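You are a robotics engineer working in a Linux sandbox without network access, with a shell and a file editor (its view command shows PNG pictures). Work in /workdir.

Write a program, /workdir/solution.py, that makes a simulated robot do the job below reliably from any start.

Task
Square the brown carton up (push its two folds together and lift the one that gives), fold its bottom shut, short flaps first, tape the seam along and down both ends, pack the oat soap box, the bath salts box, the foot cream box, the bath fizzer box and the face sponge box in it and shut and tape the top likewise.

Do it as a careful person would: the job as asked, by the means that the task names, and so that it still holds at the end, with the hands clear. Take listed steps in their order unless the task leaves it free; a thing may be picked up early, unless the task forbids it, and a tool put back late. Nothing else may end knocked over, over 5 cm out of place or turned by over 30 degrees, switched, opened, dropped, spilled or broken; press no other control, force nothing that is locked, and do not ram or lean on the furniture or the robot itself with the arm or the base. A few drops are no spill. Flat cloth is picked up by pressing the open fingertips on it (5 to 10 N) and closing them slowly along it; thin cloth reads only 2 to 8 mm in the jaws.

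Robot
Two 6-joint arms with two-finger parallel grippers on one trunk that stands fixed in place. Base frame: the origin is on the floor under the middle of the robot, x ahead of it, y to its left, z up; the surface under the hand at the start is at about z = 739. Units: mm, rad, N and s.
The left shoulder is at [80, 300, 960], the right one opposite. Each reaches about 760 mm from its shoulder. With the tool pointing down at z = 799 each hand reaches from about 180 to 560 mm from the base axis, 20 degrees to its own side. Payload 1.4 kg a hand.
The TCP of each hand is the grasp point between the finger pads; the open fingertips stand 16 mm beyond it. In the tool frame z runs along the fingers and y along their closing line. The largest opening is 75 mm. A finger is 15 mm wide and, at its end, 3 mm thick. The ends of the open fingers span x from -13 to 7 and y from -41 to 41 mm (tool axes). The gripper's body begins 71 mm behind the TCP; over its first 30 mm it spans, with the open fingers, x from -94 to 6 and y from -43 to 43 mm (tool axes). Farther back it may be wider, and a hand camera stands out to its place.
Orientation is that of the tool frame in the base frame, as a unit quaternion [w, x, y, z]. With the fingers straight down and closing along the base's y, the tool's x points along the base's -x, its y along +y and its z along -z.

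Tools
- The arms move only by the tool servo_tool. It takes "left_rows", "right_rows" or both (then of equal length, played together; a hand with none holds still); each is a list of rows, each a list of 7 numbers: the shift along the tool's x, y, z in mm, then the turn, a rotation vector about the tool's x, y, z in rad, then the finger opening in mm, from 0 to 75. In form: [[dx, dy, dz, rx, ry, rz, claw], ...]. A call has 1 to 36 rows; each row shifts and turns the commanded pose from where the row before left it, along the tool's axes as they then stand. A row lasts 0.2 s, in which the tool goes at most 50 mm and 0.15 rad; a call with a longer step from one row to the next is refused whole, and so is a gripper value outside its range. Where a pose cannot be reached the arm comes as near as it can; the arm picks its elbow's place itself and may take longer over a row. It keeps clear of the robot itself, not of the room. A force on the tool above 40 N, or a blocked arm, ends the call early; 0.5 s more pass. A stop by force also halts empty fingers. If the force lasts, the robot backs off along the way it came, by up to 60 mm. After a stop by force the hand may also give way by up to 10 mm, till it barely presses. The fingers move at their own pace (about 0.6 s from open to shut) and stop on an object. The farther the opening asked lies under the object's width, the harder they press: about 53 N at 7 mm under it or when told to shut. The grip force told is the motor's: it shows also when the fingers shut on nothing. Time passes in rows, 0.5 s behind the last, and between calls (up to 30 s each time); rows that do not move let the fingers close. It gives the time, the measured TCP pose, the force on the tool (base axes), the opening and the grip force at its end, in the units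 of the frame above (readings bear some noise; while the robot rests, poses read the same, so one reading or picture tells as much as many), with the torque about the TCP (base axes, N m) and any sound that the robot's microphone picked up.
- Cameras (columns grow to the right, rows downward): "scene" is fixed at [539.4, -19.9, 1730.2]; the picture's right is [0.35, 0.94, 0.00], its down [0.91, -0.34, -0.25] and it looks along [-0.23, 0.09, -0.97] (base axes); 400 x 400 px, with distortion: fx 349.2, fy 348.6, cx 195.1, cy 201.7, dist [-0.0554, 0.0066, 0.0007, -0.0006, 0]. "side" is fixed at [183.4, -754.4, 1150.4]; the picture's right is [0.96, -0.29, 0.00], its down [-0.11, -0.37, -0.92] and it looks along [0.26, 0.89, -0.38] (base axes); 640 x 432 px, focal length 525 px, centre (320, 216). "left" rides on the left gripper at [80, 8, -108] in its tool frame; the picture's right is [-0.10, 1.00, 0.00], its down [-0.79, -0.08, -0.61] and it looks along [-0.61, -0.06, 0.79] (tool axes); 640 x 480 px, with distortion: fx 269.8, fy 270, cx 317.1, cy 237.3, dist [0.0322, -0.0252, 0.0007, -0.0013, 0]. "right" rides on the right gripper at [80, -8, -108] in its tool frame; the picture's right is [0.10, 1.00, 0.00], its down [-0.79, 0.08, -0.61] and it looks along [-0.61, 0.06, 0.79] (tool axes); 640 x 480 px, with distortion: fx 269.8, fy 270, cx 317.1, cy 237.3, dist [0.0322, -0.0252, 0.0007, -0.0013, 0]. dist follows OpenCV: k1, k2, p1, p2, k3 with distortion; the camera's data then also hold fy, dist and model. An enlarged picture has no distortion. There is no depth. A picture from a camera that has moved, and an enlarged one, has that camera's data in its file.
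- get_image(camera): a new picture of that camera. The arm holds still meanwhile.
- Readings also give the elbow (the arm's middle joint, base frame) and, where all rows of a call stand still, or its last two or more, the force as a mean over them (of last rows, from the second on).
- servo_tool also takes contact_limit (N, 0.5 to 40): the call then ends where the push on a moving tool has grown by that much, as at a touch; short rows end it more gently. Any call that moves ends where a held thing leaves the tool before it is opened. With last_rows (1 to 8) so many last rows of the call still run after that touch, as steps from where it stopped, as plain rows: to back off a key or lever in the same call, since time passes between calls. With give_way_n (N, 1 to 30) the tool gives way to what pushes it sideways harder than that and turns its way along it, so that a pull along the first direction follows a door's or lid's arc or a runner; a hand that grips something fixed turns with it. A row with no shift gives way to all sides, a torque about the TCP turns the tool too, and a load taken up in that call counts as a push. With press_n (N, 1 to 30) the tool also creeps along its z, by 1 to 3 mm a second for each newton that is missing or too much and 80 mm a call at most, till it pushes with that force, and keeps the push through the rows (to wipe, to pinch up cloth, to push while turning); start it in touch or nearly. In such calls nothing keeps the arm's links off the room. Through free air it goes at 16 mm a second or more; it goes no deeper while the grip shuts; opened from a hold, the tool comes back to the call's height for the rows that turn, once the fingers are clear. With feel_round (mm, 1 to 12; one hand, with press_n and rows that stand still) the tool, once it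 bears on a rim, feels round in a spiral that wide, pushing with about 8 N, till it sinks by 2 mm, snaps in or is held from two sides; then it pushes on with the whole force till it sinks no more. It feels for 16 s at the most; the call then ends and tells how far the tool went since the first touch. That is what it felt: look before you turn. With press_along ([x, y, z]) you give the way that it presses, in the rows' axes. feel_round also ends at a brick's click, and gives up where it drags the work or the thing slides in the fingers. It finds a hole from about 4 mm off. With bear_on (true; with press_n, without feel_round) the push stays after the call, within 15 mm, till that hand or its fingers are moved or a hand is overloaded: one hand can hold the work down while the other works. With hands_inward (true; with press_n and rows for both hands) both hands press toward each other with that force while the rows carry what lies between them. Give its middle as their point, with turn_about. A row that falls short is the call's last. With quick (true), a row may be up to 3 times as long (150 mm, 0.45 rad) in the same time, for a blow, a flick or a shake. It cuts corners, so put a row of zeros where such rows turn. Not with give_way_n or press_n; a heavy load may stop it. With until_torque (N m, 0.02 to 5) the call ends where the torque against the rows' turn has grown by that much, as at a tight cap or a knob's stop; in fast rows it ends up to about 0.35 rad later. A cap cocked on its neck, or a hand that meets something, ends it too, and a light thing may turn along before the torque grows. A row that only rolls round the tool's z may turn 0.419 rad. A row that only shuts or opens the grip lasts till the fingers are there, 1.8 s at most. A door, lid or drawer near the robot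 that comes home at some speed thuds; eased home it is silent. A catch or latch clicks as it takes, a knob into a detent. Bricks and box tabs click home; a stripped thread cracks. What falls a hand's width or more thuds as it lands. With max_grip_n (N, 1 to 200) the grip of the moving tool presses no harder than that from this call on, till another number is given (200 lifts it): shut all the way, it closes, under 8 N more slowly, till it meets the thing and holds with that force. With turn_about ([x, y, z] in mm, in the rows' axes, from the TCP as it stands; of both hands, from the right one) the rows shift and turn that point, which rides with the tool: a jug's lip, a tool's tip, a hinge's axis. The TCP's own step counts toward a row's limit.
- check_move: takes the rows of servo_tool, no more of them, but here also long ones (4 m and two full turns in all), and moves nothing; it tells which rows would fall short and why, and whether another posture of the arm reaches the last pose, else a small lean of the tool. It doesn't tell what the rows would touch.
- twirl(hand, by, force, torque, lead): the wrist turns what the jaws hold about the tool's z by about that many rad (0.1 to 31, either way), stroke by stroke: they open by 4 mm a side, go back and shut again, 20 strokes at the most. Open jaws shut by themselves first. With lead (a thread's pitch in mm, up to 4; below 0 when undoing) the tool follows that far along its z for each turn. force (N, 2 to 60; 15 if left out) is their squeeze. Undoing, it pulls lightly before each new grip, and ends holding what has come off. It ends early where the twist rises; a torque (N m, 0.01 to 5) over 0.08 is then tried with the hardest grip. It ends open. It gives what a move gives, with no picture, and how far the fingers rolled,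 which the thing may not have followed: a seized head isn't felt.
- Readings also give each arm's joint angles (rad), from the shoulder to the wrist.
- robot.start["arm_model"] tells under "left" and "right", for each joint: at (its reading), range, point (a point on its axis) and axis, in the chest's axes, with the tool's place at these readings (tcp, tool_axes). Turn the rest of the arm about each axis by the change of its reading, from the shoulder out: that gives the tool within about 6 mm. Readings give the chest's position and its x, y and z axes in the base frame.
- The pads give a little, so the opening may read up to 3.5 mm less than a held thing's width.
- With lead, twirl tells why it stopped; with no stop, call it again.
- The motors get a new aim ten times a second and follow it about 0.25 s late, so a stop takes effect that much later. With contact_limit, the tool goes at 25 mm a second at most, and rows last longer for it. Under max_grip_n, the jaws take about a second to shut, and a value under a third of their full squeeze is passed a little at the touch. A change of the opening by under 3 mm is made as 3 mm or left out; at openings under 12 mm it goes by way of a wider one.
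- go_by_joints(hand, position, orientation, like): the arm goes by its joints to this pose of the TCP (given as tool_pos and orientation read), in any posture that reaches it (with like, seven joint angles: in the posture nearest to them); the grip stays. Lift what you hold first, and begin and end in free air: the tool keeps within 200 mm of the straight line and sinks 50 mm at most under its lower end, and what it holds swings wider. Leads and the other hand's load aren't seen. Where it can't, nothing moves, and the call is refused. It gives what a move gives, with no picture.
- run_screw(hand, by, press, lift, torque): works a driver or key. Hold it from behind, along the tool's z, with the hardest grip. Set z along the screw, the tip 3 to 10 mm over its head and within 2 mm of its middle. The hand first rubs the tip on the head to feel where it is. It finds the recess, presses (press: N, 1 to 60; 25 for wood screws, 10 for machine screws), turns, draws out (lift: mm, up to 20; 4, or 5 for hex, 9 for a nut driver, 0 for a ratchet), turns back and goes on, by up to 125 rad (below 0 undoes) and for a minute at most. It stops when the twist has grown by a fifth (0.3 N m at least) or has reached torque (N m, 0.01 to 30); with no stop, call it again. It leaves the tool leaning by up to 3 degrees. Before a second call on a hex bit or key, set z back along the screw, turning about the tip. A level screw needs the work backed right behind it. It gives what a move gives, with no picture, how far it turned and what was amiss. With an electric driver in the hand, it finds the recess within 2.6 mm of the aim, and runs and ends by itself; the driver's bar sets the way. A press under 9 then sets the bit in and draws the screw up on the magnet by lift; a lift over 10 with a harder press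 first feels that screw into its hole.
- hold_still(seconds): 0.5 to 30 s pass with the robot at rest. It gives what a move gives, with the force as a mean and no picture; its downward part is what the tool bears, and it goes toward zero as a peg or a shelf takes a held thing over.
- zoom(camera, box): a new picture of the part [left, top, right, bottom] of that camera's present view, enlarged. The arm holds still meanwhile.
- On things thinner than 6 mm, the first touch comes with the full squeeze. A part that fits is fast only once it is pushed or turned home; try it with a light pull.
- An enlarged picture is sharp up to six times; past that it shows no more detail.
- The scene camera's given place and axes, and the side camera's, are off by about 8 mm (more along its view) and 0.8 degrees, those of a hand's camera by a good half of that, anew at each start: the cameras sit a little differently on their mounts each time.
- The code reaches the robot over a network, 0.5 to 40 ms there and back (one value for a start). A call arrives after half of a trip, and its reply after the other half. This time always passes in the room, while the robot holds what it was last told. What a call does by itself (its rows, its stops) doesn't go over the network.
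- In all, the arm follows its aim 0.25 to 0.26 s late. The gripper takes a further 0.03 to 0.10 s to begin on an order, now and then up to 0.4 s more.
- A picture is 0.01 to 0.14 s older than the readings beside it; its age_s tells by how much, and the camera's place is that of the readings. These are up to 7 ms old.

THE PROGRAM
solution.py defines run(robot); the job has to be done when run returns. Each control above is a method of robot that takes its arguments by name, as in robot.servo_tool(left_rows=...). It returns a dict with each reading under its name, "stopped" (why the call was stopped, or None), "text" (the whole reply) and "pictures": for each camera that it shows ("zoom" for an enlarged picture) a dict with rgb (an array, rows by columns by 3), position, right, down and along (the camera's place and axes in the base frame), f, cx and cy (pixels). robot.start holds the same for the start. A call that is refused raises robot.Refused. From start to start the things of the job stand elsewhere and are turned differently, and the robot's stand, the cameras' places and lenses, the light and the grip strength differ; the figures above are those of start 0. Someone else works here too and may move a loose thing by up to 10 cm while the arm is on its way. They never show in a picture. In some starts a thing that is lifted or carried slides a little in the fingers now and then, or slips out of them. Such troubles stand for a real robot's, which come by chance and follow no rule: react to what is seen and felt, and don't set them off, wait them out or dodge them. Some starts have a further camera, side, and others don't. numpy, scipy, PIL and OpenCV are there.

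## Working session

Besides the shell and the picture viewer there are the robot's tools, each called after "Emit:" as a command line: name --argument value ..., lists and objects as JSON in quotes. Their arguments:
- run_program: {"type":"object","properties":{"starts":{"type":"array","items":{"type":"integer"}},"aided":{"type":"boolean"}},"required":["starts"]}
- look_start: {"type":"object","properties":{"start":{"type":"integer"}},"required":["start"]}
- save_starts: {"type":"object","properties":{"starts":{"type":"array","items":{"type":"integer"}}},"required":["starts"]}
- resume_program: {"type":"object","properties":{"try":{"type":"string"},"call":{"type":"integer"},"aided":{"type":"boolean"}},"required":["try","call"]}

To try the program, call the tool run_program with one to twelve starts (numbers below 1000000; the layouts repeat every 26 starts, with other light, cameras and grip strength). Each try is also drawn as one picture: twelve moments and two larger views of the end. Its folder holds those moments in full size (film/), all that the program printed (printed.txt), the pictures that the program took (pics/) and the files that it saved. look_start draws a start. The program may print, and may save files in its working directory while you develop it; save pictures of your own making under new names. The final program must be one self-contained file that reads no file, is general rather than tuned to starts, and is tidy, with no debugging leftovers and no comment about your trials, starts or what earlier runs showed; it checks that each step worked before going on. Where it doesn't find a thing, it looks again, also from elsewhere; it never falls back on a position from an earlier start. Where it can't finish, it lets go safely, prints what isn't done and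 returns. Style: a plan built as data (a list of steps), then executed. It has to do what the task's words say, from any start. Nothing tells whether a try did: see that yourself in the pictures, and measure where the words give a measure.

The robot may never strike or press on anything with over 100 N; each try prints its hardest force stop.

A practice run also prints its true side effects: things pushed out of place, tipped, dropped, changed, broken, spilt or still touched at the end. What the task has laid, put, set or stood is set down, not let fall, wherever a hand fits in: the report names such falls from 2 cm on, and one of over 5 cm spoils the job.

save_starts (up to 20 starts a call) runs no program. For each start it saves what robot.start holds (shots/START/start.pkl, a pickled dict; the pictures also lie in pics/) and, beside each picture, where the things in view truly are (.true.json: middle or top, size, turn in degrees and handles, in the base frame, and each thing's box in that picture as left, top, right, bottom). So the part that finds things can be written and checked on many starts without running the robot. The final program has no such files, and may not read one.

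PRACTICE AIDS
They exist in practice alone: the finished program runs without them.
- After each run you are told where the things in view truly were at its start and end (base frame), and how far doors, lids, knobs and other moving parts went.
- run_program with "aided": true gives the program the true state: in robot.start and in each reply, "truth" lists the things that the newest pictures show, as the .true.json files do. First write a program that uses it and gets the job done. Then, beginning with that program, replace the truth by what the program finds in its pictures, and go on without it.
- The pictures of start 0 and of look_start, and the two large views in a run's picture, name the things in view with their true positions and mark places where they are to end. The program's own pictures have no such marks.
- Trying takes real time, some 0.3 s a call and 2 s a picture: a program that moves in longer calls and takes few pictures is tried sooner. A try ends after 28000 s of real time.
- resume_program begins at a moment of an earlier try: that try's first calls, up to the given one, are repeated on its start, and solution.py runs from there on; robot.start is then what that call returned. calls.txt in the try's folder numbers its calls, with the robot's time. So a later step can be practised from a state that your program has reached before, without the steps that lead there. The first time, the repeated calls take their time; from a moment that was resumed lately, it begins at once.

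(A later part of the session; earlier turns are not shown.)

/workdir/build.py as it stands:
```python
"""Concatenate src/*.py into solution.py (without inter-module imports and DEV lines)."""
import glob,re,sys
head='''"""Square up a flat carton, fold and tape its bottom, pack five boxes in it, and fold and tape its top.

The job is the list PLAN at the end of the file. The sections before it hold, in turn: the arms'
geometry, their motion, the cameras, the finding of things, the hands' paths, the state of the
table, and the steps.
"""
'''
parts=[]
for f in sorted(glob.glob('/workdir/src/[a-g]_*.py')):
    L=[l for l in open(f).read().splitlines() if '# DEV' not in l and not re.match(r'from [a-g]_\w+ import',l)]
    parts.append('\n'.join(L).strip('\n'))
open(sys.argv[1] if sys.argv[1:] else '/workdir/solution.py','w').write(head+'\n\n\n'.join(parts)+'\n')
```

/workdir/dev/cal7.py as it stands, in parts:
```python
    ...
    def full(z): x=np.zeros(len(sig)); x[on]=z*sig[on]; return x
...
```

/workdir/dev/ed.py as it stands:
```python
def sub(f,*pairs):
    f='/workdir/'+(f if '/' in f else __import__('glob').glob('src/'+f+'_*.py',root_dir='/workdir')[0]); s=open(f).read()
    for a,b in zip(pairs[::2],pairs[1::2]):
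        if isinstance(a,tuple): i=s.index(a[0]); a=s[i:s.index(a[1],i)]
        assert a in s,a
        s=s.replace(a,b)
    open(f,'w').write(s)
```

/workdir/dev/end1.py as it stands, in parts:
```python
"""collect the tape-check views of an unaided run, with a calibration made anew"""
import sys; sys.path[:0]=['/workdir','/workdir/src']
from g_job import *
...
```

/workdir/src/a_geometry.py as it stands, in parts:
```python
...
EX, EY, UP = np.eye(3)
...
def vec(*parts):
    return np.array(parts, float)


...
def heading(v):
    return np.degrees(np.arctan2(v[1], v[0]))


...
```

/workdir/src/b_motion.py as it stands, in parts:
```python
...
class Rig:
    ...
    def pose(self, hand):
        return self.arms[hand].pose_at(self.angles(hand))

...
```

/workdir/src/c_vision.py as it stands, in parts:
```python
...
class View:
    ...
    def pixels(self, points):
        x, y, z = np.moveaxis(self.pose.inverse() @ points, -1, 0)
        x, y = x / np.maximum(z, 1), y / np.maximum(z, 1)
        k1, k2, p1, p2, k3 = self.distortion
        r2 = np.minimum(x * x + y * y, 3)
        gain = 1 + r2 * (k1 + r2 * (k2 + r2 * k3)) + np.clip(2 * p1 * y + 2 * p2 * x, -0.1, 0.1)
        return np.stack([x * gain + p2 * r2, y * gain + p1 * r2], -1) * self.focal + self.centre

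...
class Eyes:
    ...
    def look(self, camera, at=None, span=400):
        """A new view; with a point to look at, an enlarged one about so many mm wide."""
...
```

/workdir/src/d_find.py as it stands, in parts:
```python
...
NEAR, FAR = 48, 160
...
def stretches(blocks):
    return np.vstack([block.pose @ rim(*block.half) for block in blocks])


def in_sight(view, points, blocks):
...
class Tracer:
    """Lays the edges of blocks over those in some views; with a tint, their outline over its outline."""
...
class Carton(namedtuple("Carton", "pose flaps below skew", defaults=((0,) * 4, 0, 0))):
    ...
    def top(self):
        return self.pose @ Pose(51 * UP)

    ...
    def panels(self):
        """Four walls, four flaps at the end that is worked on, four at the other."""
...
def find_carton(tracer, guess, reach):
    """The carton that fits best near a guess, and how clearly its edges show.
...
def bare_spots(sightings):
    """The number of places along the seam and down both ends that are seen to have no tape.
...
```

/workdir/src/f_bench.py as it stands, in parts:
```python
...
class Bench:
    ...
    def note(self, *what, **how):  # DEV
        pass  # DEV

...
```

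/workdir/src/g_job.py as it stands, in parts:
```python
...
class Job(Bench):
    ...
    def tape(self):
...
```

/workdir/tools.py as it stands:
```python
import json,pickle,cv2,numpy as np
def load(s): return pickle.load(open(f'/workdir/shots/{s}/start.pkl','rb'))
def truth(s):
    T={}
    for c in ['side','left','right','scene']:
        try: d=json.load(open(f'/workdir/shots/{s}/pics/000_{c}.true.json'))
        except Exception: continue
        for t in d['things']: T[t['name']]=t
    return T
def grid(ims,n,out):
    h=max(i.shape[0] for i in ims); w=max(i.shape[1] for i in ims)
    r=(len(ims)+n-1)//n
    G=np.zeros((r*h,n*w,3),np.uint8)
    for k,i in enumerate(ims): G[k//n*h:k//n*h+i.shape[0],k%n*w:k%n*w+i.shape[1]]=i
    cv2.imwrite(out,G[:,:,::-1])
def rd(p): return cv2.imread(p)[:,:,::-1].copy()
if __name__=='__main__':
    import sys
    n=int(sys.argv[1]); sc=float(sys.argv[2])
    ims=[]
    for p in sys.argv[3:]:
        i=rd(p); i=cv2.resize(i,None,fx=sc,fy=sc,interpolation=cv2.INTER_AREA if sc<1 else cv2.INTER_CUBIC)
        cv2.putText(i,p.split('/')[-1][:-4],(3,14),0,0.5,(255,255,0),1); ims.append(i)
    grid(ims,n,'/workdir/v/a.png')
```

```bash
cd /workdir && cat > dev/end2.py <<'EOF'
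import sys; sys.path[:0]=['/workdir','/workdir/src']
from g_job import *
import tools,json,glob,os,pickle
np.set_printoptions(linewidth=200,suppress=True)
ims=[]
def draw(v,c,im,col):
    b=c.panels(); E=stretches(b)
    for a,b in v.pixels(E[in_sight(v,E.mean(1),b)]): cv2.line(im,tuple(np.int32(a)),tuple(np.int32(b)),col,1,cv2.LINE_AA)
    for p in v.pixels(c.top@(np.array([(-114,0,-16),(-114,0,-30)])[:,None]+np.outer((-12,12,-45,45),EY))).reshape(-1,2): cv2.circle(im,tuple(np.int32(p)),3,col,-1)
for f in sorted(glob.glob('cal/end133_*.pkl')):
    for n,V,c in pickle.load(open(f,'rb')):
        c2,s=find_carton(Tracer([V[3]]),c,NEAR)
        bare_spots([(v,c) for v in V[:3]]); a=bare_spots.contrasts*100
        bare_spots([(V[3],c)]); b=bare_spots.contrasts[11:13]*100
        bare_spots([(V[3],c2)]); d=bare_spots.contrasts[11:13]*100
        print(n,V[3].k,'watch min %.0f'%np.nanmin(a[:11]),a[11:].round(),'| as is',b.round(),'| fit',d.round(),'%.2f'%s,((c2.pose.p-c.pose.p)@c.pose.R).round(),round(heading(c2.pose.R[:,0])-heading(c.pose.R[:,0])),round(c2.skew))
        if (n,V[3].k) in ((219,1020),(219,1870),(214,1010),(223,526),(218,945),(216,880)):
            im=(255*(V[3].rgb/255.)**.7).astype(np.uint8); draw(V[3],c,im,(0,255,0)); draw(V[3],c2,im,(0,255,255)); cv2.putText(im,'%d %d'%(n,V[3].k),(325,20),0,.6,(255,0,255),2); ims.append(cv2.resize(im[:300,320:],None,fx=1.3,fy=1.3))
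ims+=[ims[0]*0]*(-len(ims)%3)
cv2.imwrite('v/a.png',np.vstack([np.hstack(ims[i:i+3]) for i in range(0,len(ims),3)])[:,:,::-1])
EOF
python3 dev/end2.py
```

```text
212 425 watch min 69 [nan nan 98. 98.] | as is [77. 87.] | fit [74. 83.] 0.62 [ 1. -4.  0.] 0 -1
212 1070 watch min 83 [ nan  nan 103. 102.] | as is [90. 87.] | fit [nan nan] 0.46 [-5. 23.  0.] -1 0
213 462 watch min 25 [ nan  nan 102.  99.] | as is [38. 43.] | fit [56. 43.] 0.63 [ 25. -48.   0.] -7 2
213 996 watch min 41 [nan nan 98. 91.] | as is [43. 60.] | fit [51. 59.] 0.56 [-7.  3.  0.] 0 -2
214 406 watch min 85 [nan nan 41. nan] | as is [63. 54.] | fit [61. 57.] 0.59 [ 0. -3.  0.] 3 0
214 1010 watch min 78 [nan nan 87. 87.] | as is [60. 38.] | fit [50. 33.] 0.61 [-5.  2.  0.] 1 -1
214 1112 watch min 80 [nan nan 82. 87.] | as is [54. 33.] | fit [7. 6.] 0.58 [-5.  7.  0.] -4 0
215 404 watch min 54 [ nan  nan  92. 104.] | as is [33. 26.] | fit [29. 28.] 0.62 [ 25. -42.   0.] -4 2
215 911 watch min 89 [nan nan 78. 78.] | as is [44. 35.] | fit [33. 33.] 0.56 [-2.  1.  0.] 1 -1
216 410 watch min 66 [nan nan 87. 93.] | as is [30. 29.] | fit [31. 25.] 0.69 [ 4. -6.  0.] -1 0
216 880 watch min 64 [nan nan 71. 79.] | as is [29. 25.] | fit [30. 19.] 0.54 [-8.  3.  0.] 0 1
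217 408 watch min 87 [ nan  nan 114. 109.] | as is [68. 58.] | fit [72. 61.] 0.58 [ 2. -5.  0.] 0 0
217 1029 watch min 85 [nan nan 81. 86.] | as is [66. 84.] | fit [6. 5.] 0.48 [  9. -18.   0.] 5 1
218 433 watch min 73 [nan nan 27. 25.] | as is [28. 37.] | fit [nan nan] 0.62 [  3. -25.   0.] 12 2
218 945 watch min 55 [nan nan 37. 40.] | as is [91. 86.] | fit [86. 91.] 0.50 [-3.  6.  0.] 1 0
219 420 watch min 85 [nan nan 99. 98.] | as is [43. 56.] | fit [40. 53.] 0.60 [ 2. -5.  0.] 1 0
219 1020 watch min 60 [nan nan 98. 94.] | as is [38. 18.] | fit [-6. -9.] 0.49 [ 2. -9.  0.] 9 2
219 1126 watch min 61 [nan nan 98. 96.] | as is [32. 17.] | fit [-7. -8.] 0.50 [  2. -10.   0.] 9 1
219 1230 watch min 60 [nan nan 98. 99.] | as is [32. 18.] | fit [-4. -8.] 0.50 [  3. -11.   0.] 10 2
219 1337 watch min 60 [nan nan 95. 95.] | as is [36. 18.] | fit [-5. -7.] 0.51 [  3. -10.   0.] 10 2
219 1442 watch min 59 [nan nan 98. 95.] | as is [34. 19.] | fit [-2. -7.] 0.48 [  3. -12.   0.] 9 2
219 1544 watch min 60 [nan nan 99. 95.] | as is [31. 16.] | fit [-7. -7.] 0.50 [  3. -11.   0.] 9 2
219 1653 watch min 60 [nan nan 99. 91.] | as is [35. 21.] | fit [-6. -7.] 0.50 [ 2. -9.  0.] 9 2
219 1763 watch min 60 [nan nan 98. 94.] | as is [33. 19.] | fit [-2. -8.] 0.48 [  5. -10.   0.] 10 2
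219 1870 watch min 57 [ nan  nan 101.  96.] | as is [36. 15.] | fit [-4. -8.] 0.49 [  3. -12.   0.] 9 1
220 423 watch min 86 [nan nan 65. 58.] | as is [56. 64.] | fit [58. 61.] 0.55 [1. 2. 0.] 1 0
220 895 watch min 36 [nan nan 79. 72.] | as is [71. 80.] | fit [3. 3.] 0.49 [-2. 10.  0.] -6 0
221 427 watch min 41 [nan nan 92. 86.] | as is [44. 45.] | fit [44. 47.] 0.56 [ 2. -1.  0.] 1 1
221 890 watch min 65 [nan nan 91. 87.] | as is [50. 45.] | fit [17. 15.] 0.56 [-7. -5.  0.] 2 -4
222 436 watch min 89 [ nan  nan 103. 101.] | as is [45. 51.] | fit [42. 51.] 0.61 [ 2. -0.  0.] 1 0
222 1057 watch min 51 [nan nan 82. 80.] | as is [47. 28.] | fit [46. 26.] 0.60 [-1.  1.  0.] 0 0
223 526 watch min 80 [nan nan 61. 66.] | as is [43. 32.] | fit [-10.  -1.] 0.61 [ 50. -35.   0.] 0 0
223 635 watch min 78 [nan nan 63. 65.] | as is [39. 29.] | fit [40. 36.] 0.66 [  3. -16.   0.] -1 -2
223 1084 watch min 29 [nan nan 80. 76.] | as is [82. 82.] | fit [82. 78.] 0.47 [  8. -20.   0.] -3 -4
```

View /workdir/v/a.png

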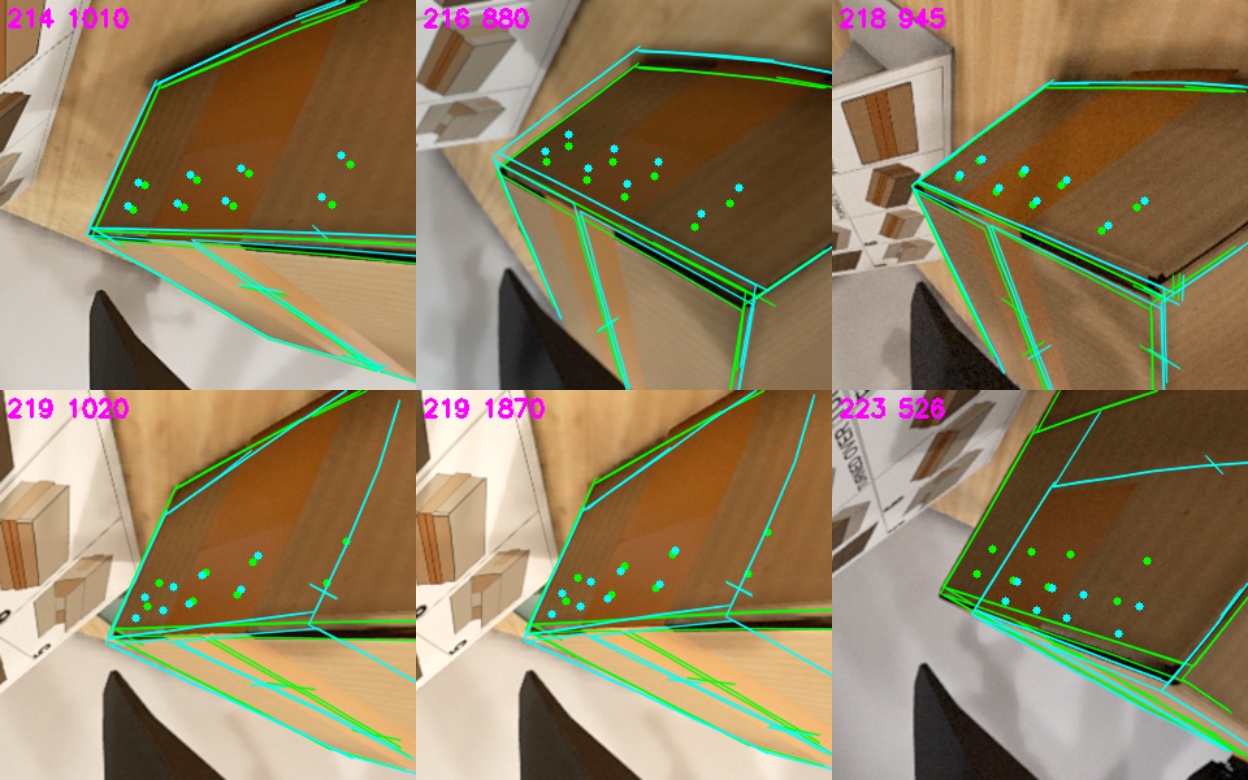

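```bash
cd /workdir && cat > /tmp/p.py <<'EOF'
import sys; sys.path.insert(0,'/workdir/dev')
from ed import sub
sub('d','''def bare_spots(sightings):
    """The number of places along the seam and down both ends that are seen to have no tape.

    A sighting is a view with the carton as found in it.
''','''def bare_spots(views, carton):
    """The number of places along the seam and down both ends that are seen to have no tape.

''','''    contrasts = np.full(len(seam), np.nan)
    for view, carton in sightings:
        normals = np.array([UP if z > 0 else np.sign(x) * EX for x, _, z in seam]) @ carton.pose.R.T
        points = carton.top @ (np.array(seam)[:, None] + np.outer((-12, 12, -45, 45), EY))
''','''    normals = np.array([UP if z > 0 else np.sign(x) * EX for x, _, z in seam]) @ carton.pose.R.T
    contrasts = np.full(len(seam), np.nan)
    for view, aside in itertools.product(views, (-7, 0, 7)):
        points = carton.top @ (np.array(seam)[:, None] + np.outer(vec(-12, 12, -45, 45) + aside, EY))
''')
sub('g','''        sightings, top = [(view, self.carton) for view in views], self.carton.top
''','''        top = self.carton.top
''','''        view = self.eyes.look("right")
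        carton, support = find_carton(Tracer([view]), self.carton, NEAR)
        self.note("end", views=[view], option=(support, carton.pose.p - self.carton.pose.p))  # DEV
        if support > 0.48:
            sightings.append((view, carton))
        bare = bare_spots(sightings)
''','''        bare = bare_spots([*views, self.eyes.look("right")], self.carton)
''')
EOF
python3 /tmp/p.py; cat > dev/end3.py <<'EOF'
import sys; sys.path[:0]=['/workdir','/workdir/src']
from g_job import *
import tools,json,glob,os,pickle
np.set_printoptions(linewidth=200,suppress=True)
ims=[]; seen=set()
for f in sorted(glob.glob('cal/end%s_*.pkl'%sys.argv[1])):
    for n,V,c in pickle.load(open(f,'rb')):
        k=bare_spots(V,c); a=bare_spots.contrasts*100; o=''
        if not c.below:
            bare_spots(V,c._replace(pose=c.pose+(-68*UP))); o='bare card: %s'%(bare_spots.contrasts[11:]*100).round()
        print(n,V[3].k,k,'top min %.0f'%np.nanmin(a[:11]),a[11:].round(),o)
        if (n,c.below) not in seen:
            seen.add((n,c.below)); p=V[3].pixels(c.top@vec(-114,0,-35)); im=(255*(V[3].rgb/255.)**.65).astype(np.uint8)
            im=cv2.getRectSubPix(im,(210,210),tuple(map(float,p)))[::-1,::-1].copy(); cv2.putText(im,'%d %s'%(n,'top' if c.below else 'bottom'),(4,16),0,.55,(0,255,255),2); ims.append(im)
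ims+=[ims[0]*0]*(-len(ims)%6)
cv2.imwrite('v/a.png',np.vstack([np.hstack(ims[i:i+6]) for i in range(0,len(ims),6)])[:,:,::-1])
EOF
python3 dev/end3.py 133
```

```text
212 425 0 top min 74 [ 86.  87. 100. 100.] bare card: [ 1. nan  1.  3.]
212 1070 0 top min 83 [ 90.  87. 103. 104.] 
213 462 0 top min 28 [ 49.  48. 102.  99.] bare card: [ 5. -0.  4.  4.]
213 996 0 top min 41 [50. 60. 98. 98.] 
214 406 0 top min 87 [63. 59. 44. nan] bare card: [ 0.  1. nan nan]
214 1010 0 top min 78 [60. 39. 88. 87.] 
214 1112 0 top min 80 [55. 34. 86. 93.] 
215 404 0 top min 54 [ 34.  29.  99. 104.] bare card: [2. 0. 4. 7.]
215 911 0 top min 90 [46. 36. 78. 81.] 
216 410 0 top min 67 [30. 29. 95. 93.] bare card: [ 2. nan  4.  2.]
216 880 0 top min 68 [32. 26. 76. 79.] 
217 408 0 top min 87 [ 69.  69. 116. 116.] bare card: [ 2. nan  1.  2.]
217 1029 0 top min 85 [69. 84. 81. 86.] 
218 433 0 top min 73 [35. 42. 27. 29.] bare card: [ 4. nan  3.  4.]
218 945 0 top min 64 [91. 88. 39. 40.] 
219 420 0 top min 85 [ 43.  58. 100.  99.] bare card: [-2. nan  1.  1.]
219 1020 0 top min 63 [45. 21. 98. 98.] 
219 1126 0 top min 63 [ 36.  18.  98. 100.] 
219 1230 0 top min 63 [36. 18. 98. 99.] 
219 1337 0 top min 64 [40. 18. 95. 95.] 
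219 1442 0 top min 64 [ 42.  19.  98. 100.] 
219 1544 0 top min 64 [36. 17. 99. 97.] 
219 1653 0 top min 64 [40. 21. 99. 96.] 
219 1763 0 top min 63 [38. 19. 98. 97.] 
219 1870 0 top min 62 [ 44.  17. 101. 101.] 
220 423 0 top min 86 [66. 64. 70. 74.] bare card: [ 3. nan 10. 10.]
220 895 0 top min 39 [77. 85. 83. 74.] 
221 427 0 top min 41 [49. 48. 92. 88.] bare card: [ 2. nan  0.  4.]
221 890 0 top min 70 [58. 45. 91. 93.] 
222 436 0 top min 89 [ 46.  51. 103. 101.] bare card: [-1. nan  2.  2.]
222 1057 0 top min 60 [49. 32. 84. 80.] 
223 526 0 top min 80 [45. 32. 62. 71.] bare card: [ 4. nan  2.  5.]
223 635 0 top min 78 [45. 32. 65. 70.] bare card: [ 2. nan  3.  4.]
223 1084 0 top min 36 [87. 82. 80. 76.] 
```

View /workdir/v/a.png

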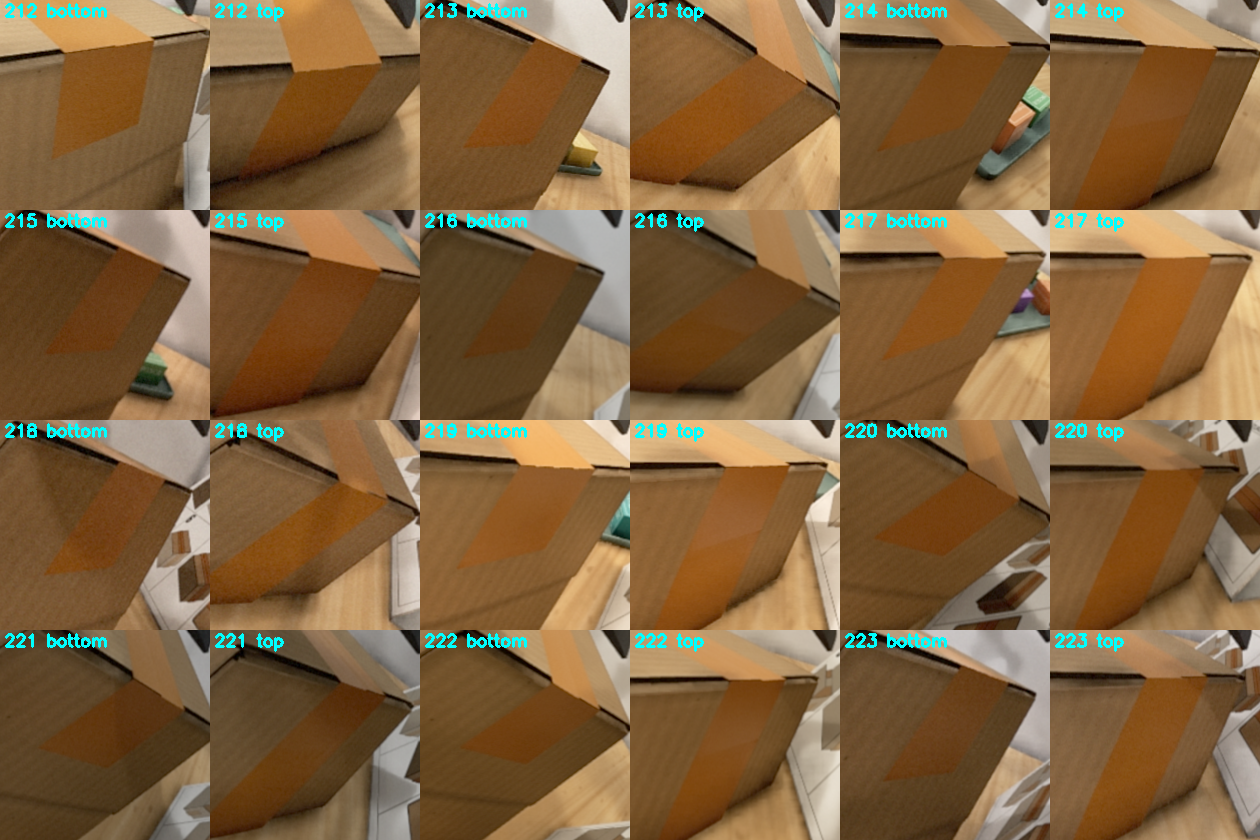

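```bash
cd /workdir && python3 build.py && awk 'length>120' solution.py | head; python3 -c "import solution; print('ok')"; grep -n "DEV\|\.note(\|bare_spots.contrasts" solution.py | head; wc -l solution.py; cp solution.py old/solution134.py; rm -rf old/src134; cp -r src old/src134; diff old/solution130.py solution.py
```

```text
ok
2517 solution.py
732,733c732,733
<     def peer(self, hand, target, distance, slants=(0, 35), near=()):
<         """Point a hand's camera at a target, if possible at a slant from the vertical within a range."""
---
>     def peer(self, hand, target, distance, slants=(0, 35), near=(), normal=UP, aside=0):
>         """Point a hand's camera at or beside a target, if possible within a range of slants from its normal."""
737c737
<             sight = R @ mount.R @ unit((0, -0.35, 1))
---
>             sight = R @ mount.R @ unit((aside, -0.35, 1))
739c739
<             if cos(most) <= -sight[2] <= cos(least) and place[0] > 190:
---
>             if cos(most) <= -sight @ normal <= cos(least) and place[0] > 190:
1246d1245
<     points = carton.top @ (np.array(seam)[:, None] + np.outer((-12, 12, -45, 45), EY))
1248c1247,1248
<     for view in views:
---
>     for view, aside in itertools.product(views, (-7, 0, 7)):
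>         points = carton.top @ (np.array(seam)[:, None] + np.outer(vec(-12, 12, -45, 45) + aside, EY))
2160c2160,2163
<         self.follow(onward, 1, 4, speed=10)
---
>         for aim in (bends := onward["right"][:4]):
>             rig.move({"right": aim}, 10)
>             if rig.lag("right", bends[-1])[2] > 45:
>                 raise Failed("the fingers have slipped off the carton's corner")
2337a2341,2345
>         self.check_tape()
>         self.expect(self.carton._replace(flaps=(90,) * 4))
> 
>     def check_tape(self):
>         """Look at the seam and its near end, and then round the corner at its far end."""
2340c2348,2350
<         bare = bare_spots(views, self.carton)
---
>         top = self.carton.top
>         self.eyes.peer("right", top @ vec(-114, 0, -25), 190, (0, 58), normal=-top.R[:, 0], aside=0.6)
>         bare = bare_spots([*views, self.eyes.look("right")], self.carton)
2343d2352
<         self.expect(self.carton._replace(flaps=(90,) * 4))
```

```bash
cd /workdir && cmp solution.py old/solution134.py && echo same; ls -d runs/13[3-9]* | tr '\n' ' '
```

```text
same
runs/133_start212 runs/133_start213 runs/133_start214 runs/133_start215 runs/133_start216 runs/133_start217 runs/133_start218 runs/133_start219 runs/133_start220 runs/133_start221 runs/133_start222 runs/133_start223 
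```

Emit:
run_program --starts '[224,225,226,227,228,229,230,231,232,233,234,235]'

```text
start 224: the program ran to its end; ended at 1684 s after 877 calls; force stops 0; side effects: none; picture: runs/135_start224/film.png
truly, at the start (base frame, mm): brown carton middle [461.0, 10.0, 734.0], turned -101.0 degrees; oat soap box middle [508.0, 223.0, 756.0], turned 65.0 degrees; brown carton inside top [417.0, 18.0, 811.0], turned -101.0 degrees; bath salts box middle [426.0, 260.0, 759.0], turned 70.0 degrees; foot cream box middle [505.0, 332.0, 756.0], turned -21.0 degrees; bath fizzer box middle [579.0, 387.0, 760.0], turned -27.0 degrees; face sponge box middle [495.0, 421.0, 755.0], turned -18.0 degrees; brown carton back bottom flap middle [344.0, -120.0, 744.0], turned to 0.0 degrees (shut 90.0, open 0.0); brown carton right bottom flap middle [341.0, -155.0, 737.0], turned to -0.0 degrees (shut 90.0, open 0.0); brown carton front bottom flap middle [373.0, 27.0, 734.0], turned to 0.0 degrees (shut 90.0, open 0.0); brown carton left bottom flap middle [384.0, 61.0, 741.0], turned to 0.0 degrees (shut 90.0, open 0.0); brown carton back wall middle [432.0, -137.0, 744.0], turned to 178.0 degrees (shut 90.0, open 0.0); brown carton right wall middle [425.0, -172.0, 737.0], turned to 2.0 degrees (shut 90.0, open 0.0); brown carton left wall middle [467.0, 44.0, 741.0], turned to 2.0 degrees (shut 90.0, open 0.0); gift tray middle [500.0, 319.0, 739.0], turned -23.0 degrees; brown carton back top flap middle [519.0, -154.0, 744.0], turned to 0.0 degrees (shut 90.0, open 0.0)
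truly, at the end (base frame, mm): brown carton middle [441.0, -155.0, 785.0], turned 133.0 degrees; oat soap box middle [461.0, -136.0, 756.0], turned 132.0 degrees; brown carton inside top [497.0, -103.0, 740.0], turned 133.0 degrees; bath salts box middle [531.0, -66.0, 759.0], turned 132.0 degrees; foot cream box middle [494.0, -103.0, 756.0], turned -48.0 degrees; bath fizzer box middle [474.0, -122.0, 792.0], turned 42.0 degrees; face sponge box middle [522.0, -77.0, 793.0], turned -48.0 degrees; brown carton front top flap middle [469.0, -129.0, 836.0], turned to 90.2 degrees (shut 90.0, open 0.0); red tape gun middle [418.0, -373.0, 769.0], turned -5.0 degrees; tape tray middle [423.0, -376.0, 739.0], turned -97.0 degrees; brown carton right top flap middle [447.0, -47.0, 832.0], turned to 90.0 degrees (shut 90.0, open 0.0); brown carton left top flap middle [546.0, -157.0, 832.0], turned to 90.0 degrees (shut 90.0, open 0.0); gift tray middle [500.0, 319.0, 739.0], turned -23.0 degrees; brown carton back top flap middle [524.0, -75.0, 836.0], turned to 90.3 degrees (shut 90.0, open 0.0); brown carton right wall middle [421.0, -19.0, 785.0], turned to 89.2 degrees (shut 90.0, open 0.0); brown carton front bottom flap middle [469.0, -129.0, 734.0], turned to 90.0 degrees (shut 90.0, open 0.0)
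truly, parts that move: brown carton back bottom flap turns from 90 (shut) to 0 (open) degrees: 0 at the start, -3.3 to 90.3 on the way, 90 at the end; brown carton right bottom flap turns from 90 (shut) to 0 (open) degrees: -0 at the start, -0.8 to 145.8 on the way, 89.7 at the end; brown carton front bottom flap turns from 90 (shut) to 0 (open) degrees: 0 at the start, 0 to 90.3 on the way, 90 at the end; brown carton left bottom flap turns from 90 (shut) to 0 (open) degrees: 0 at the start, 0 to 143.7 on the way, 89.7 at the end; brown carton back wall turns from 90 (shut) to 0 (open) degrees: 178 at the start, 45 to 178 on the way, 90.8 at the end; brown carton right wall turns from 90 (shut) to 0 (open) degrees: 2 at the start, 2 to 135 on the way, 89.2 at the end; brown carton left wall turns from 90 (shut) to 0 (open) degrees: 2 at the start, 2 to 135 on the way, 89.2 at the end; brown carton back top flap turns from 90 (shut) to 0 (open) degrees: 0 at the start, -1.7 to 90.3 on the way, 90.3 at the end

start 225: the program ran to its end; ended at 1881 s after 998 calls; force stops 0; side effects: none; picture: runs/135_start225/film.png
truly, at the start (base frame, mm): brown carton middle [501.0, 172.0, 740.0], turned -56.0 degrees; oat soap box middle [421.0, 455.0, 761.0], turned -150.0 degrees; brown carton inside top [464.0, 147.0, 817.0], turned -56.0 degrees; bath salts box middle [466.0, 377.0, 764.0], turned -145.0 degrees; foot cream box middle [360.0, 365.0, 761.0], turned 124.0 degrees; bath fizzer box middle [268.0, 362.0, 765.0], turned 118.0 degrees; face sponge box middle [316.0, 286.0, 760.0], turned 127.0 degrees; gift tray middle [372.0, 372.0, 745.0], turned 122.0 degrees; brown carton left bottom flap middle [411.0, 153.0, 747.0],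 turned to 0.0 degrees (shut 90.0, open 0.0); brown carton front bottom flap middle [428.0, 122.0, 740.0], turned to 0.0 degrees (shut 90.0, open 0.0); brown carton back bottom flap middle [513.0, -2.0, 749.0], turned to 0.0 degrees (shut 90.0, open 0.0); brown carton left wall middle [481.0, 201.0, 747.0], turned to 2.0 degrees (shut 90.0, open 0.0); brown carton right bottom flap middle [536.0, -28.0, 743.0], turned to -0.0 degrees (shut 90.0, open 0.0); brown carton left top flap middle [551.0, 249.0, 747.0], turned to 0.0 degrees (shut 90.0, open 0.0); brown carton back wall middle [586.0, 49.0, 749.0], turned to 178.0 degrees (shut 90.0, open 0.0); brown carton right wall middle [606.0, 19.0, 743.0], turned to 2.0 degrees (shut 90.0, open 0.0)
truly, at the end (base frame, mm): brown carton middle [558.0, 127.0, 791.0], turned -23.0 degrees; oat soap box middle [509.0, 11.0, 761.0], turned 157.0 degrees; brown carton inside top [528.0, 56.0, 746.0], turned -23.0 degrees; bath salts box middle [549.0, 102.0, 764.0], turned 157.0 degrees; foot cream box middle [529.0, 54.0, 762.0], turned 157.0 degrees; bath fizzer box middle [520.0, 26.0, 797.0], turned 160.0 degrees; face sponge box middle [546.0, 89.0, 798.0], turned 67.0 degrees; gift tray middle [372.0, 372.0, 745.0], turned 122.0 degrees; brown carton left top flap middle [462.0, 84.0, 838.0], turned to 90.0 degrees (shut 90.0, open 0.0); brown carton left wall middle [427.0, 98.0, 791.0], turned to 88.7 degrees (shut 90.0, open 0.0); brown carton front top flap middle [543.0, 92.0, 841.0], turned to 90.3 degrees (shut 90.0, open 0.0); brown carton left bottom flap middle [462.0, 84.0, 744.0], turned to 89.7 degrees (shut 90.0, open 0.0); brown carton back top flap middle [516.0, 19.0, 841.0], turned to 90.3 degrees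 (shut 90.0, open 0.0); brown carton back wall middle [502.0, -16.0, 791.0], turned to 91.3 degrees (shut 90.0, open 0.0)
truly, parts that move: brown carton left bottom flap turns from 90 (shut) to 0 (open) degrees: 0 at the start, 0 to 143.3 on the way, 89.7 at the end; brown carton front bottom flap turns from 90 (shut) to 0 (open) degrees: 0 at the start, 0 to 90.3 on the way, 90 at the end; brown carton back bottom flap turns from 90 (shut) to 0 (open) degrees: 0 at the start, -1.9 to 90.3 on the way, 90 at the end; brown carton left wall turns from 90 (shut) to 0 (open) degrees: 2 at the start, 2 to 135 on the way, 88.7 at the end; brown carton right bottom flap turns from 90 (shut) to 0 (open) degrees: -0 at the start, -1.5 to 143.7 on the way, 89.7 at the end; brown carton left top flap turns from 90 (shut) to 0 (open) degrees: 0 at the start, 0 to 145.9 on the way, 90 at the end; brown carton back wall turns from 90 (shut) to 0 (open) degrees: 178 at the start, 45 to 178 on the way, 91.3 at the end; brown carton right wall turns from 90 (shut) to 0 (open) degrees: 2 at the start, 2 to 135 on the way, 88.7 at the end
push the carton's folds together and lift the one that gives: the right fingers do not get down to the table
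pack the other of those two: the oat soap box has slipped from the fingers

start 226: the program ran to its end; ended at 1680 s after 876 calls; force stops 0; side effects: none; picture: runs/135_start226/film.png
truly, at the start (base frame, mm): brown carton middle [442.0, -48.0, 735.0], turned -83.0 degrees; oat soap box middle [494.0, 370.0, 756.0], turned -150.0 degrees; brown carton inside top [398.0, -54.0, 812.0], turned -83.0 degrees; bath salts box middle [540.0, 293.0, 759.0], turned -145.0 degrees; foot cream box middle [434.0, 280.0, 756.0], turned 124.0 degrees; bath fizzer box middle [342.0, 276.0, 760.0], turned 118.0 degrees; face sponge box middle [391.0, 201.0, 755.0], turned 127.0 degrees; brown carton left bottom flap middle [353.0, -24.0, 741.0], turned to 0.0 degrees (shut 90.0, open 0.0); brown carton front bottom flap middle [354.0, -60.0, 735.0], turned to 0.0 degrees (shut 90.0, open 0.0); brown carton left wall middle [437.0, -13.0, 741.0], turned to 2.0 degrees (shut 90.0, open 0.0); gift tray middle [446.0, 287.0, 740.0], turned 122.0 degrees; brown carton back bottom flap middle [373.0, -208.0, 744.0], turned to 0.0 degrees (shut 90.0, open 0.0); brown carton right bottom flap middle [381.0, -243.0, 737.0], turned to -0.0 degrees (shut 90.0, open 0.0); brown carton back wall middle [461.0, -197.0, 744.0], turned to 178.0 degrees (shut 90.0, open 0.0); brown carton left top flap middle [522.0, -2.0, 741.0], turned to 0.0 degrees (shut 90.0, open 0.0); brown carton front top flap middle [530.0, -37.0, 735.0], turned to 0.0 degrees (shut 90.0, open 0.0)
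truly, at the end (base frame, mm): brown carton middle [417.0, -141.0, 785.0], turned 129.0 degrees; oat soap box middle [435.0, -119.0, 755.0], turned 130.0 degrees; brown carton inside top [476.0, -92.0, 741.0], turned 129.0 degrees; bath salts box middle [513.0, -58.0, 759.0], turned 129.0 degrees; foot cream box middle [473.0, -90.0, 756.0], turned 130.0 degrees; bath fizzer box middle [450.0, -105.0, 792.0], turned 40.0 degrees; face sponge box middle [500.0, -63.0, 793.0], turned 129.0 degrees; brown carton front top flap middle [446.0, -117.0, 836.0], turned to 90.3 degrees (shut 90.0, open 0.0); gift tray middle [446.0, 287.0, 740.0], turned 122.0 degrees; brown carton right top flap middle [429.0, -34.0, 832.0], turned to 90.2 degrees (shut 90.0, open 0.0); brown carton left top flap middle [522.0, -148.0, 832.0], turned to 90.1 degrees (shut 90.0, open 0.0); brown carton back top flap middle [505.0, -66.0, 836.0], turned to 90.3 degrees (shut 90.0, open 0.0); brown carton front bottom flap middle [446.0, -117.0, 735.0], turned to 90.0 degrees (shut 90.0, open 0.0); brown carton right wall middle [405.0, -5.0, 785.0], turned to 89.1 degrees (shut 90.0, open 0.0); red tape gun middle [490.0, -427.0, 769.0], turned 10.0 degrees; brown carton left wall middle [546.0, -178.0, 785.0], turned to 89.1 degrees (shut 90.0, open 0.0)
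truly, parts that move: brown carton left bottom flap turns from 90 (shut) to 0 (open) degrees: 0 at the start, 0 to 143.4 on the way, 89.7 at the end; brown carton front bottom flap turns from 90 (shut) to 0 (open) degrees: 0 at the start, 0 to 90.3 on the way, 90 at the end; brown carton left wall turns from 90 (shut) to 0 (open) degrees: 2 at the start, 2 to 135 on the way, 89.1 at the end; brown carton back bottom flap turns from 90 (shut) to 0 (open) degrees: 0 at the start, -1.8 to 90.3 on the way, 90 at the end; brown carton right bottom flap turns from 90 (shut) to 0 (open) degrees: -0 at the start, -0 to 145.6 on the way, 89.7 at the end; brown carton back wall turns from 90 (shut) to 0 (open) degrees: 178 at the start, 45 to 178 on the way, 90.9 at the end; brown carton left top flap turns from 90 (shut) to 0 (open) degrees: 0 at the start, 0 to 145.3 on the way, 90.1 at the end; brown carton front top flap turns from 90 (shut) to 0 (open) degrees: 0 at the start, -2.2 to 90.3 on the way, 90.3 at the end

start 227: the program ran to its end; ended at 1847 s after 980 calls; force stops 0; side effects: none; picture: runs/135_start227/film.png
truly, at the start (base frame, mm): brown carton middle [419.0, 148.0, 746.0], turned -47.0 degrees; oat soap box middle [163.0, 467.0, 767.0], turned -53.0 degrees; brown carton inside top [387.0, 118.0, 822.0], turned -47.0 degrees; bath salts box middle [235.0, 521.0, 770.0], turned -48.0 degrees; foot cream box middle [260.0, 417.0, 767.0], turned -139.0 degrees; bath fizzer box middle [274.0, 326.0, 771.0], turned -145.0 degrees; face sponge box middle [343.0, 384.0, 766.0], turned -136.0 degrees; brown carton left bottom flap middle [333.0, 116.0, 752.0], turned to 0.0 degrees (shut 90.0, open 0.0); brown carton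 front bottom flap middle [354.0, 88.0, 746.0], turned to 0.0 degrees (shut 90.0, open 0.0); gift tray middle [251.0, 428.0, 750.0], turned -141.0 degrees; brown carton left wall middle [395.0, 174.0, 752.0], turned to 2.0 degrees (shut 90.0, open 0.0); brown carton back bottom flap middle [457.0, -22.0, 755.0], turned to 0.0 degrees (shut 90.0, open 0.0); brown carton left top flap middle [458.0, 232.0, 752.0], turned to 0.0 degrees (shut 90.0, open 0.0); brown carton right bottom flap middle [483.0, -45.0, 748.0], turned to -0.0 degrees (shut 90.0, open 0.0); brown carton front top flap middle [484.0, 209.0, 746.0], turned to 0.0 degrees (shut 90.0, open 0.0); brown carton back wall middle [522.0, 39.0, 755.0], turned to 178.0 degrees (shut 90.0, open 0.0)
truly, at the end (base frame, mm): brown carton middle [564.0, 96.0, 796.0], turned -27.0 degrees; oat soap box middle [502.0, -14.0, 765.0], turned 153.0 degrees; brown carton inside top [529.0, 27.0, 752.0], turned -27.0 degrees; bath salts box middle [550.0, 73.0, 770.0], turned -27.0 degrees; foot cream box middle [527.0, 26.0, 767.0], turned 153.0 degrees; bath fizzer box middle [516.0, 0.0, 803.0], turned -116.0 degrees; face sponge box middle [542.0, 61.0, 804.0], turned 153.0 degrees; gift tray middle [251.0, 428.0, 750.0], turned -141.0 degrees; brown carton left wall middle [429.0, 78.0, 796.0], turned to 90.1 degrees (shut 90.0, open 0.0); brown carton left top flap middle [463.0, 61.0, 843.0], turned to 90.0 degrees (shut 90.0, open 0.0); brown carton back wall middle [494.0, -41.0, 796.0], turned to 89.9 degrees (shut 90.0, open 0.0); brown carton back top flap middle [511.0, -7.0, 847.0], turned to 90.3 degrees (shut 90.0, open 0.0); brown carton front top flap middle [547.0, 62.0, 847.0], turned to 90.2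 degrees (shut 90.0, open 0.0); brown carton left bottom flap middle [463.0, 61.0, 749.0], turned to 89.7 degrees (shut 90.0, open 0.0)
truly, parts that move: brown carton left bottom flap turns from 90 (shut) to 0 (open) degrees: 0 at the start, 0 to 143.6 on the way, 89.7 at the end; brown carton front bottom flap turns from 90 (shut) to 0 (open) degrees: 0 at the start, 0 to 90.4 on the way, 90 at the end; brown carton left wall turns from 90 (shut) to 0 (open) degrees: 2 at the start, 2 to 135 on the way, 90.1 at the end; brown carton back bottom flap turns from 90 (shut) to 0 (open) degrees: 0 at the start, -1.8 to 90.3 on the way, 90 at the end; brown carton left top flap turns from 90 (shut) to 0 (open) degrees: 0 at the start, 0 to 145.6 on the way, 90 at the end; brown carton right bottom flap turns from 90 (shut) to 0 (open) degrees: -0 at the start, -1 to 143.3 on the way, 89.7 at the end; brown carton front top flap turns from 90 (shut) to 0 (open) degrees: 0 at the start, -1.7 to 90.3 on the way, 90.2 at the end; brown carton back wall turns from 90 (shut) to 0 (open) degrees: 178 at the start, 45 to 178 on the way, 89.9 at the end
pack the other of those two: the fingers do not get down to the oat soap box
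slide it to the other wall: the gap between the boxes is too narrow

start 228: the program ran to its end; ended at 1739 s after 898 calls; force stops 0; side effects: none; picture: runs/135_start228/film.png
truly, at the start (base frame, mm): oat soap box middle [422.0, 99.0, 769.0], turned 14.0 degrees; brown carton inside top [381.0, -105.0, 825.0], turned -111.0 degrees; bath salts box middle [399.0, 186.0, 772.0], turned 19.0 degrees; foot cream box middle [505.0, 170.0, 769.0], turned -72.0 degrees; bath fizzer box middle [595.0, 148.0, 773.0], turned -78.0 degrees; face sponge box middle [567.0, 234.0, 768.0], turned -69.0 degrees; brown carton front bottom flap middle [340.0, -89.0, 748.0], turned to 0.0 degrees (shut 90.0, open 0.0); brown carton left bottom flap middle [356.0, -57.0, 754.0], turned to 0.0 degrees (shut 90.0, open 0.0); brown carton back bottom flap middle [286.0, -228.0, 757.0], turned to 0.0 degrees (shut 90.0, open 0.0); brown carton left wall middle [435.0, -88.0, 754.0], turned to 2.0 degrees (shut 90.0, open 0.0); brown carton back wall middle [369.0, -260.0, 757.0], turned to 178.0 degrees (shut 90.0, open 0.0); brown carton right bottom flap middle [277.0, -263.0, 751.0], turned to -0.0 degrees (shut 90.0, open 0.0); brown carton right wall middle [356.0, -293.0, 751.0], turned to 2.0 degrees (shut 90.0, open 0.0); gift tray middle [491.0, 166.0, 753.0], turned -74.0 degrees; brown carton left top flap middle [515.0, -119.0, 754.0], turned to 0.0 degrees (shut 90.0, open 0.0); brown carton front top flap middle [506.0, -153.0, 748.0], turned to 0.0 degrees (shut 90.0, open 0.0)
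truly, at the end (base frame, mm): brown carton middle [525.0, -58.0, 799.0], turned -54.0 degrees; oat soap box middle [426.0, -137.0, 768.0], turned 126.0 degrees; brown carton inside top [463.0, -103.0, 754.0], turned -54.0 degrees; bath salts box middle [505.0, -76.0, 772.0], turned 126.0 degrees; foot cream box middle [461.0, -108.0, 769.0], turned 126.0 degrees; bath fizzer box middle [449.0, -120.0, 805.0], turned 126.0 degrees; face sponge box middle [495.0, -87.0, 806.0], turned -54.0 degrees; brown carton back top flap middle [432.0, -127.0, 849.0], turned to 90.3 degrees (shut 90.0, open 0.0); brown carton back wall middle [401.0, -149.0, 799.0], turned to 90.4 degrees (shut 90.0, open 0.0); brown carton right top flap middle [506.0, -163.0, 845.0], turned to 90.1 degrees (shut 90.0, open 0.0); brown carton left top flap middle [420.0, -44.0, 845.0], turned to 90.0 degrees (shut 90.0, open 0.0); red tape gun middle [350.0, -509.0, 782.0], turned -11.0 degrees; brown carton front top flap middle [494.0, -80.0, 849.0], turned to 90.3 degrees (shut 90.0, open 0.0); brown carton back bottom flap middle [432.0, -127.0, 748.0], turned to 90.0 degrees (shut 90.0, open 0.0); brown carton right wall middle [528.0, -194.0, 799.0], turned to 89.6 degrees (shut 90.0, open 0.0); tape tray middle [365.0, -515.0, 753.0], turned -104.0 degrees
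truly, parts that move: brown carton front bottom flap turns from 90 (shut) to 0 (open) degrees: 0 at the start, 0 to 90.3 on the way, 90 at the end; brown carton left bottom flap turns from 90 (shut) to 0 (open) degrees: 0 at the start, 0 to 145.2 on the way, 89.7 at the end; brown carton back bottom flap turns from 90 (shut) to 0 (open) degrees: 0 at the start, -2.8 to 90.3 on the way, 90 at the end; brown carton left wall turns from 90 (shut) to 0 (open) degrees: 2 at the start, 2 to 135 on the way, 89.6 at the end; brown carton back wall turns from 90 (shut) to 0 (open) degrees: 178 at the start, 45 to 178 on the way, 90.4 at the end; brown carton right bottom flap turns from 90 (shut) to 0 (open) degrees: -0 at the start, -0.3 to 143.6 on the way, 89.7 at the end; brown carton right wall turns from 90 (shut) to 0 (open) degrees: 2 at the start, 2 to 135 on the way, 89.6 at the end; brown carton left top flap turns from 90 (shut) to 0 (open) degrees: 0 at the start, -1 to 143.6 on the way, 90 at the end

start 229: the program ran to its end; ended at 1698 s after 869 calls; force stops 0; side effects: none; picture: runs/135_start229/film.png
truly, at the start (base frame, mm): brown carton middle [403.0, -55.0, 732.0], turned -81.0 degrees; oat soap box middle [566.0, 185.0, 753.0], turned 112.0 degrees; brown carton inside top [359.0, -61.0, 809.0], turned -81.0 degrees; bath salts box middle [483.0, 150.0, 756.0], turned 117.0 degrees; foot cream box middle [485.0, 257.0, 753.0], turned 26.0 degrees; bath fizzer box middle [495.0, 349.0, 757.0], turned 20.0 degrees; face sponge box middle [414.0, 311.0, 752.0], turned 29.0 degrees; brown carton front bottom flap middle [315.0, -68.0, 732.0], turned to 0.0 degrees (shut 90.0, open 0.0); brown carton left bottom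 flap middle [314.0, -33.0, 739.0], turned to 0.0 degrees (shut 90.0, open 0.0); brown carton left wall middle [398.0, -20.0, 739.0], turned to 2.0 degrees (shut 90.0, open 0.0); brown carton back bottom flap middle [338.0, -216.0, 741.0], turned to 0.0 degrees (shut 90.0, open 0.0); brown carton back wall middle [425.0, -203.0, 741.0], turned to 178.0 degrees (shut 90.0, open 0.0); brown carton right bottom flap middle [347.0, -250.0, 735.0], turned to -0.0 degrees (shut 90.0, open 0.0); brown carton left top flap middle [482.0, -7.0, 739.0], turned to 0.0 degrees (shut 90.0, open 0.0); brown carton right wall middle [431.0, -238.0, 735.0], turned to 2.0 degrees (shut 90.0, open 0.0); brown carton front top flap middle [491.0, -42.0, 732.0], turned to 0.0 degrees (shut 90.0, open 0.0)
truly, at the end (base frame, mm): brown carton middle [539.0, -35.0, 783.0], turned -50.0 degrees; oat soap box middle [440.0, -114.0, 754.0], turned 130.0 degrees; brown carton inside top [480.0, -85.0, 738.0], turned -50.0 degrees; bath salts box middle [517.0, -51.0, 757.0], turned 130.0 degrees; foot cream box middle [480.0, -84.0, 754.0], turned -50.0 degrees; bath fizzer box middle [451.0, -110.0, 790.0], turned 41.0 degrees; face sponge box middle [507.0, -61.0, 791.0], turned -48.0 degrees; brown carton back top flap middle [449.0, -108.0, 833.0], turned to 90.3 degrees (shut 90.0, open 0.0); brown carton back wall middle [420.0, -133.0, 783.0], turned to 89.1 degrees (shut 90.0, open 0.0); brown carton left top flap middle [431.0, -28.0, 830.0], turned to 90.0 degrees (shut 90.0, open 0.0); brown carton right top flap middle [528.0, -140.0, 830.0], turned to 90.0 degrees (shut 90.0, open 0.0); red tape gun middle [404.0, -481.0, 766.0], turned -1.0 degrees; gift tray middle [491.0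, 244.0, 737.0], turned 24.0 degrees; tape tray middle [414.0, -485.0, 737.0], turned -94.0 degrees; brown carton front top flap middle [510.0, -60.0, 833.0], turned to 90.3 degrees (shut 90.0, open 0.0); brown carton back bottom flap middle [449.0, -108.0, 732.0], turned to 90.0 degrees (shut 90.0, open 0.0)
truly, parts that move: brown carton front bottom flap turns from 90 (shut) to 0 (open) degrees: 0 at the start, -0.3 to 90.3 on the way, 90 at the end; brown carton left bottom flap turns from 90 (shut) to 0 (open) degrees: 0 at the start, 0 to 145 on the way, 89.7 at the end; brown carton left wall turns from 90 (shut) to 0 (open) degrees: 2 at the start, 2 to 135 on the way, 90.9 at the end; brown carton back bottom flap turns from 90 (shut) to 0 (open) degrees: 0 at the start, -1.7 to 90.3 on the way, 90 at the end; brown carton back wall turns from 90 (shut) to 0 (open) degrees: 178 at the start, 45 to 178 on the way, 89.1 at the end; brown carton right bottom flap turns from 90 (shut) to 0 (open) degrees: -0 at the start, -0.3 to 143.5 on the way, 89.7 at the end; brown carton left top flap turns from 90 (shut) to 0 (open) degrees: 0 at the start, 0 to 144.2 on the way, 90 at the end; brown carton right wall turns from 90 (shut) to 0 (open) degrees: 2 at the start, 2 to 135 on the way, 90.9 at the end

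start 230: the program ran to its end; ended at 1668 s after 840 calls; force stops 0; side effects: none; picture: runs/135_start230/film.png
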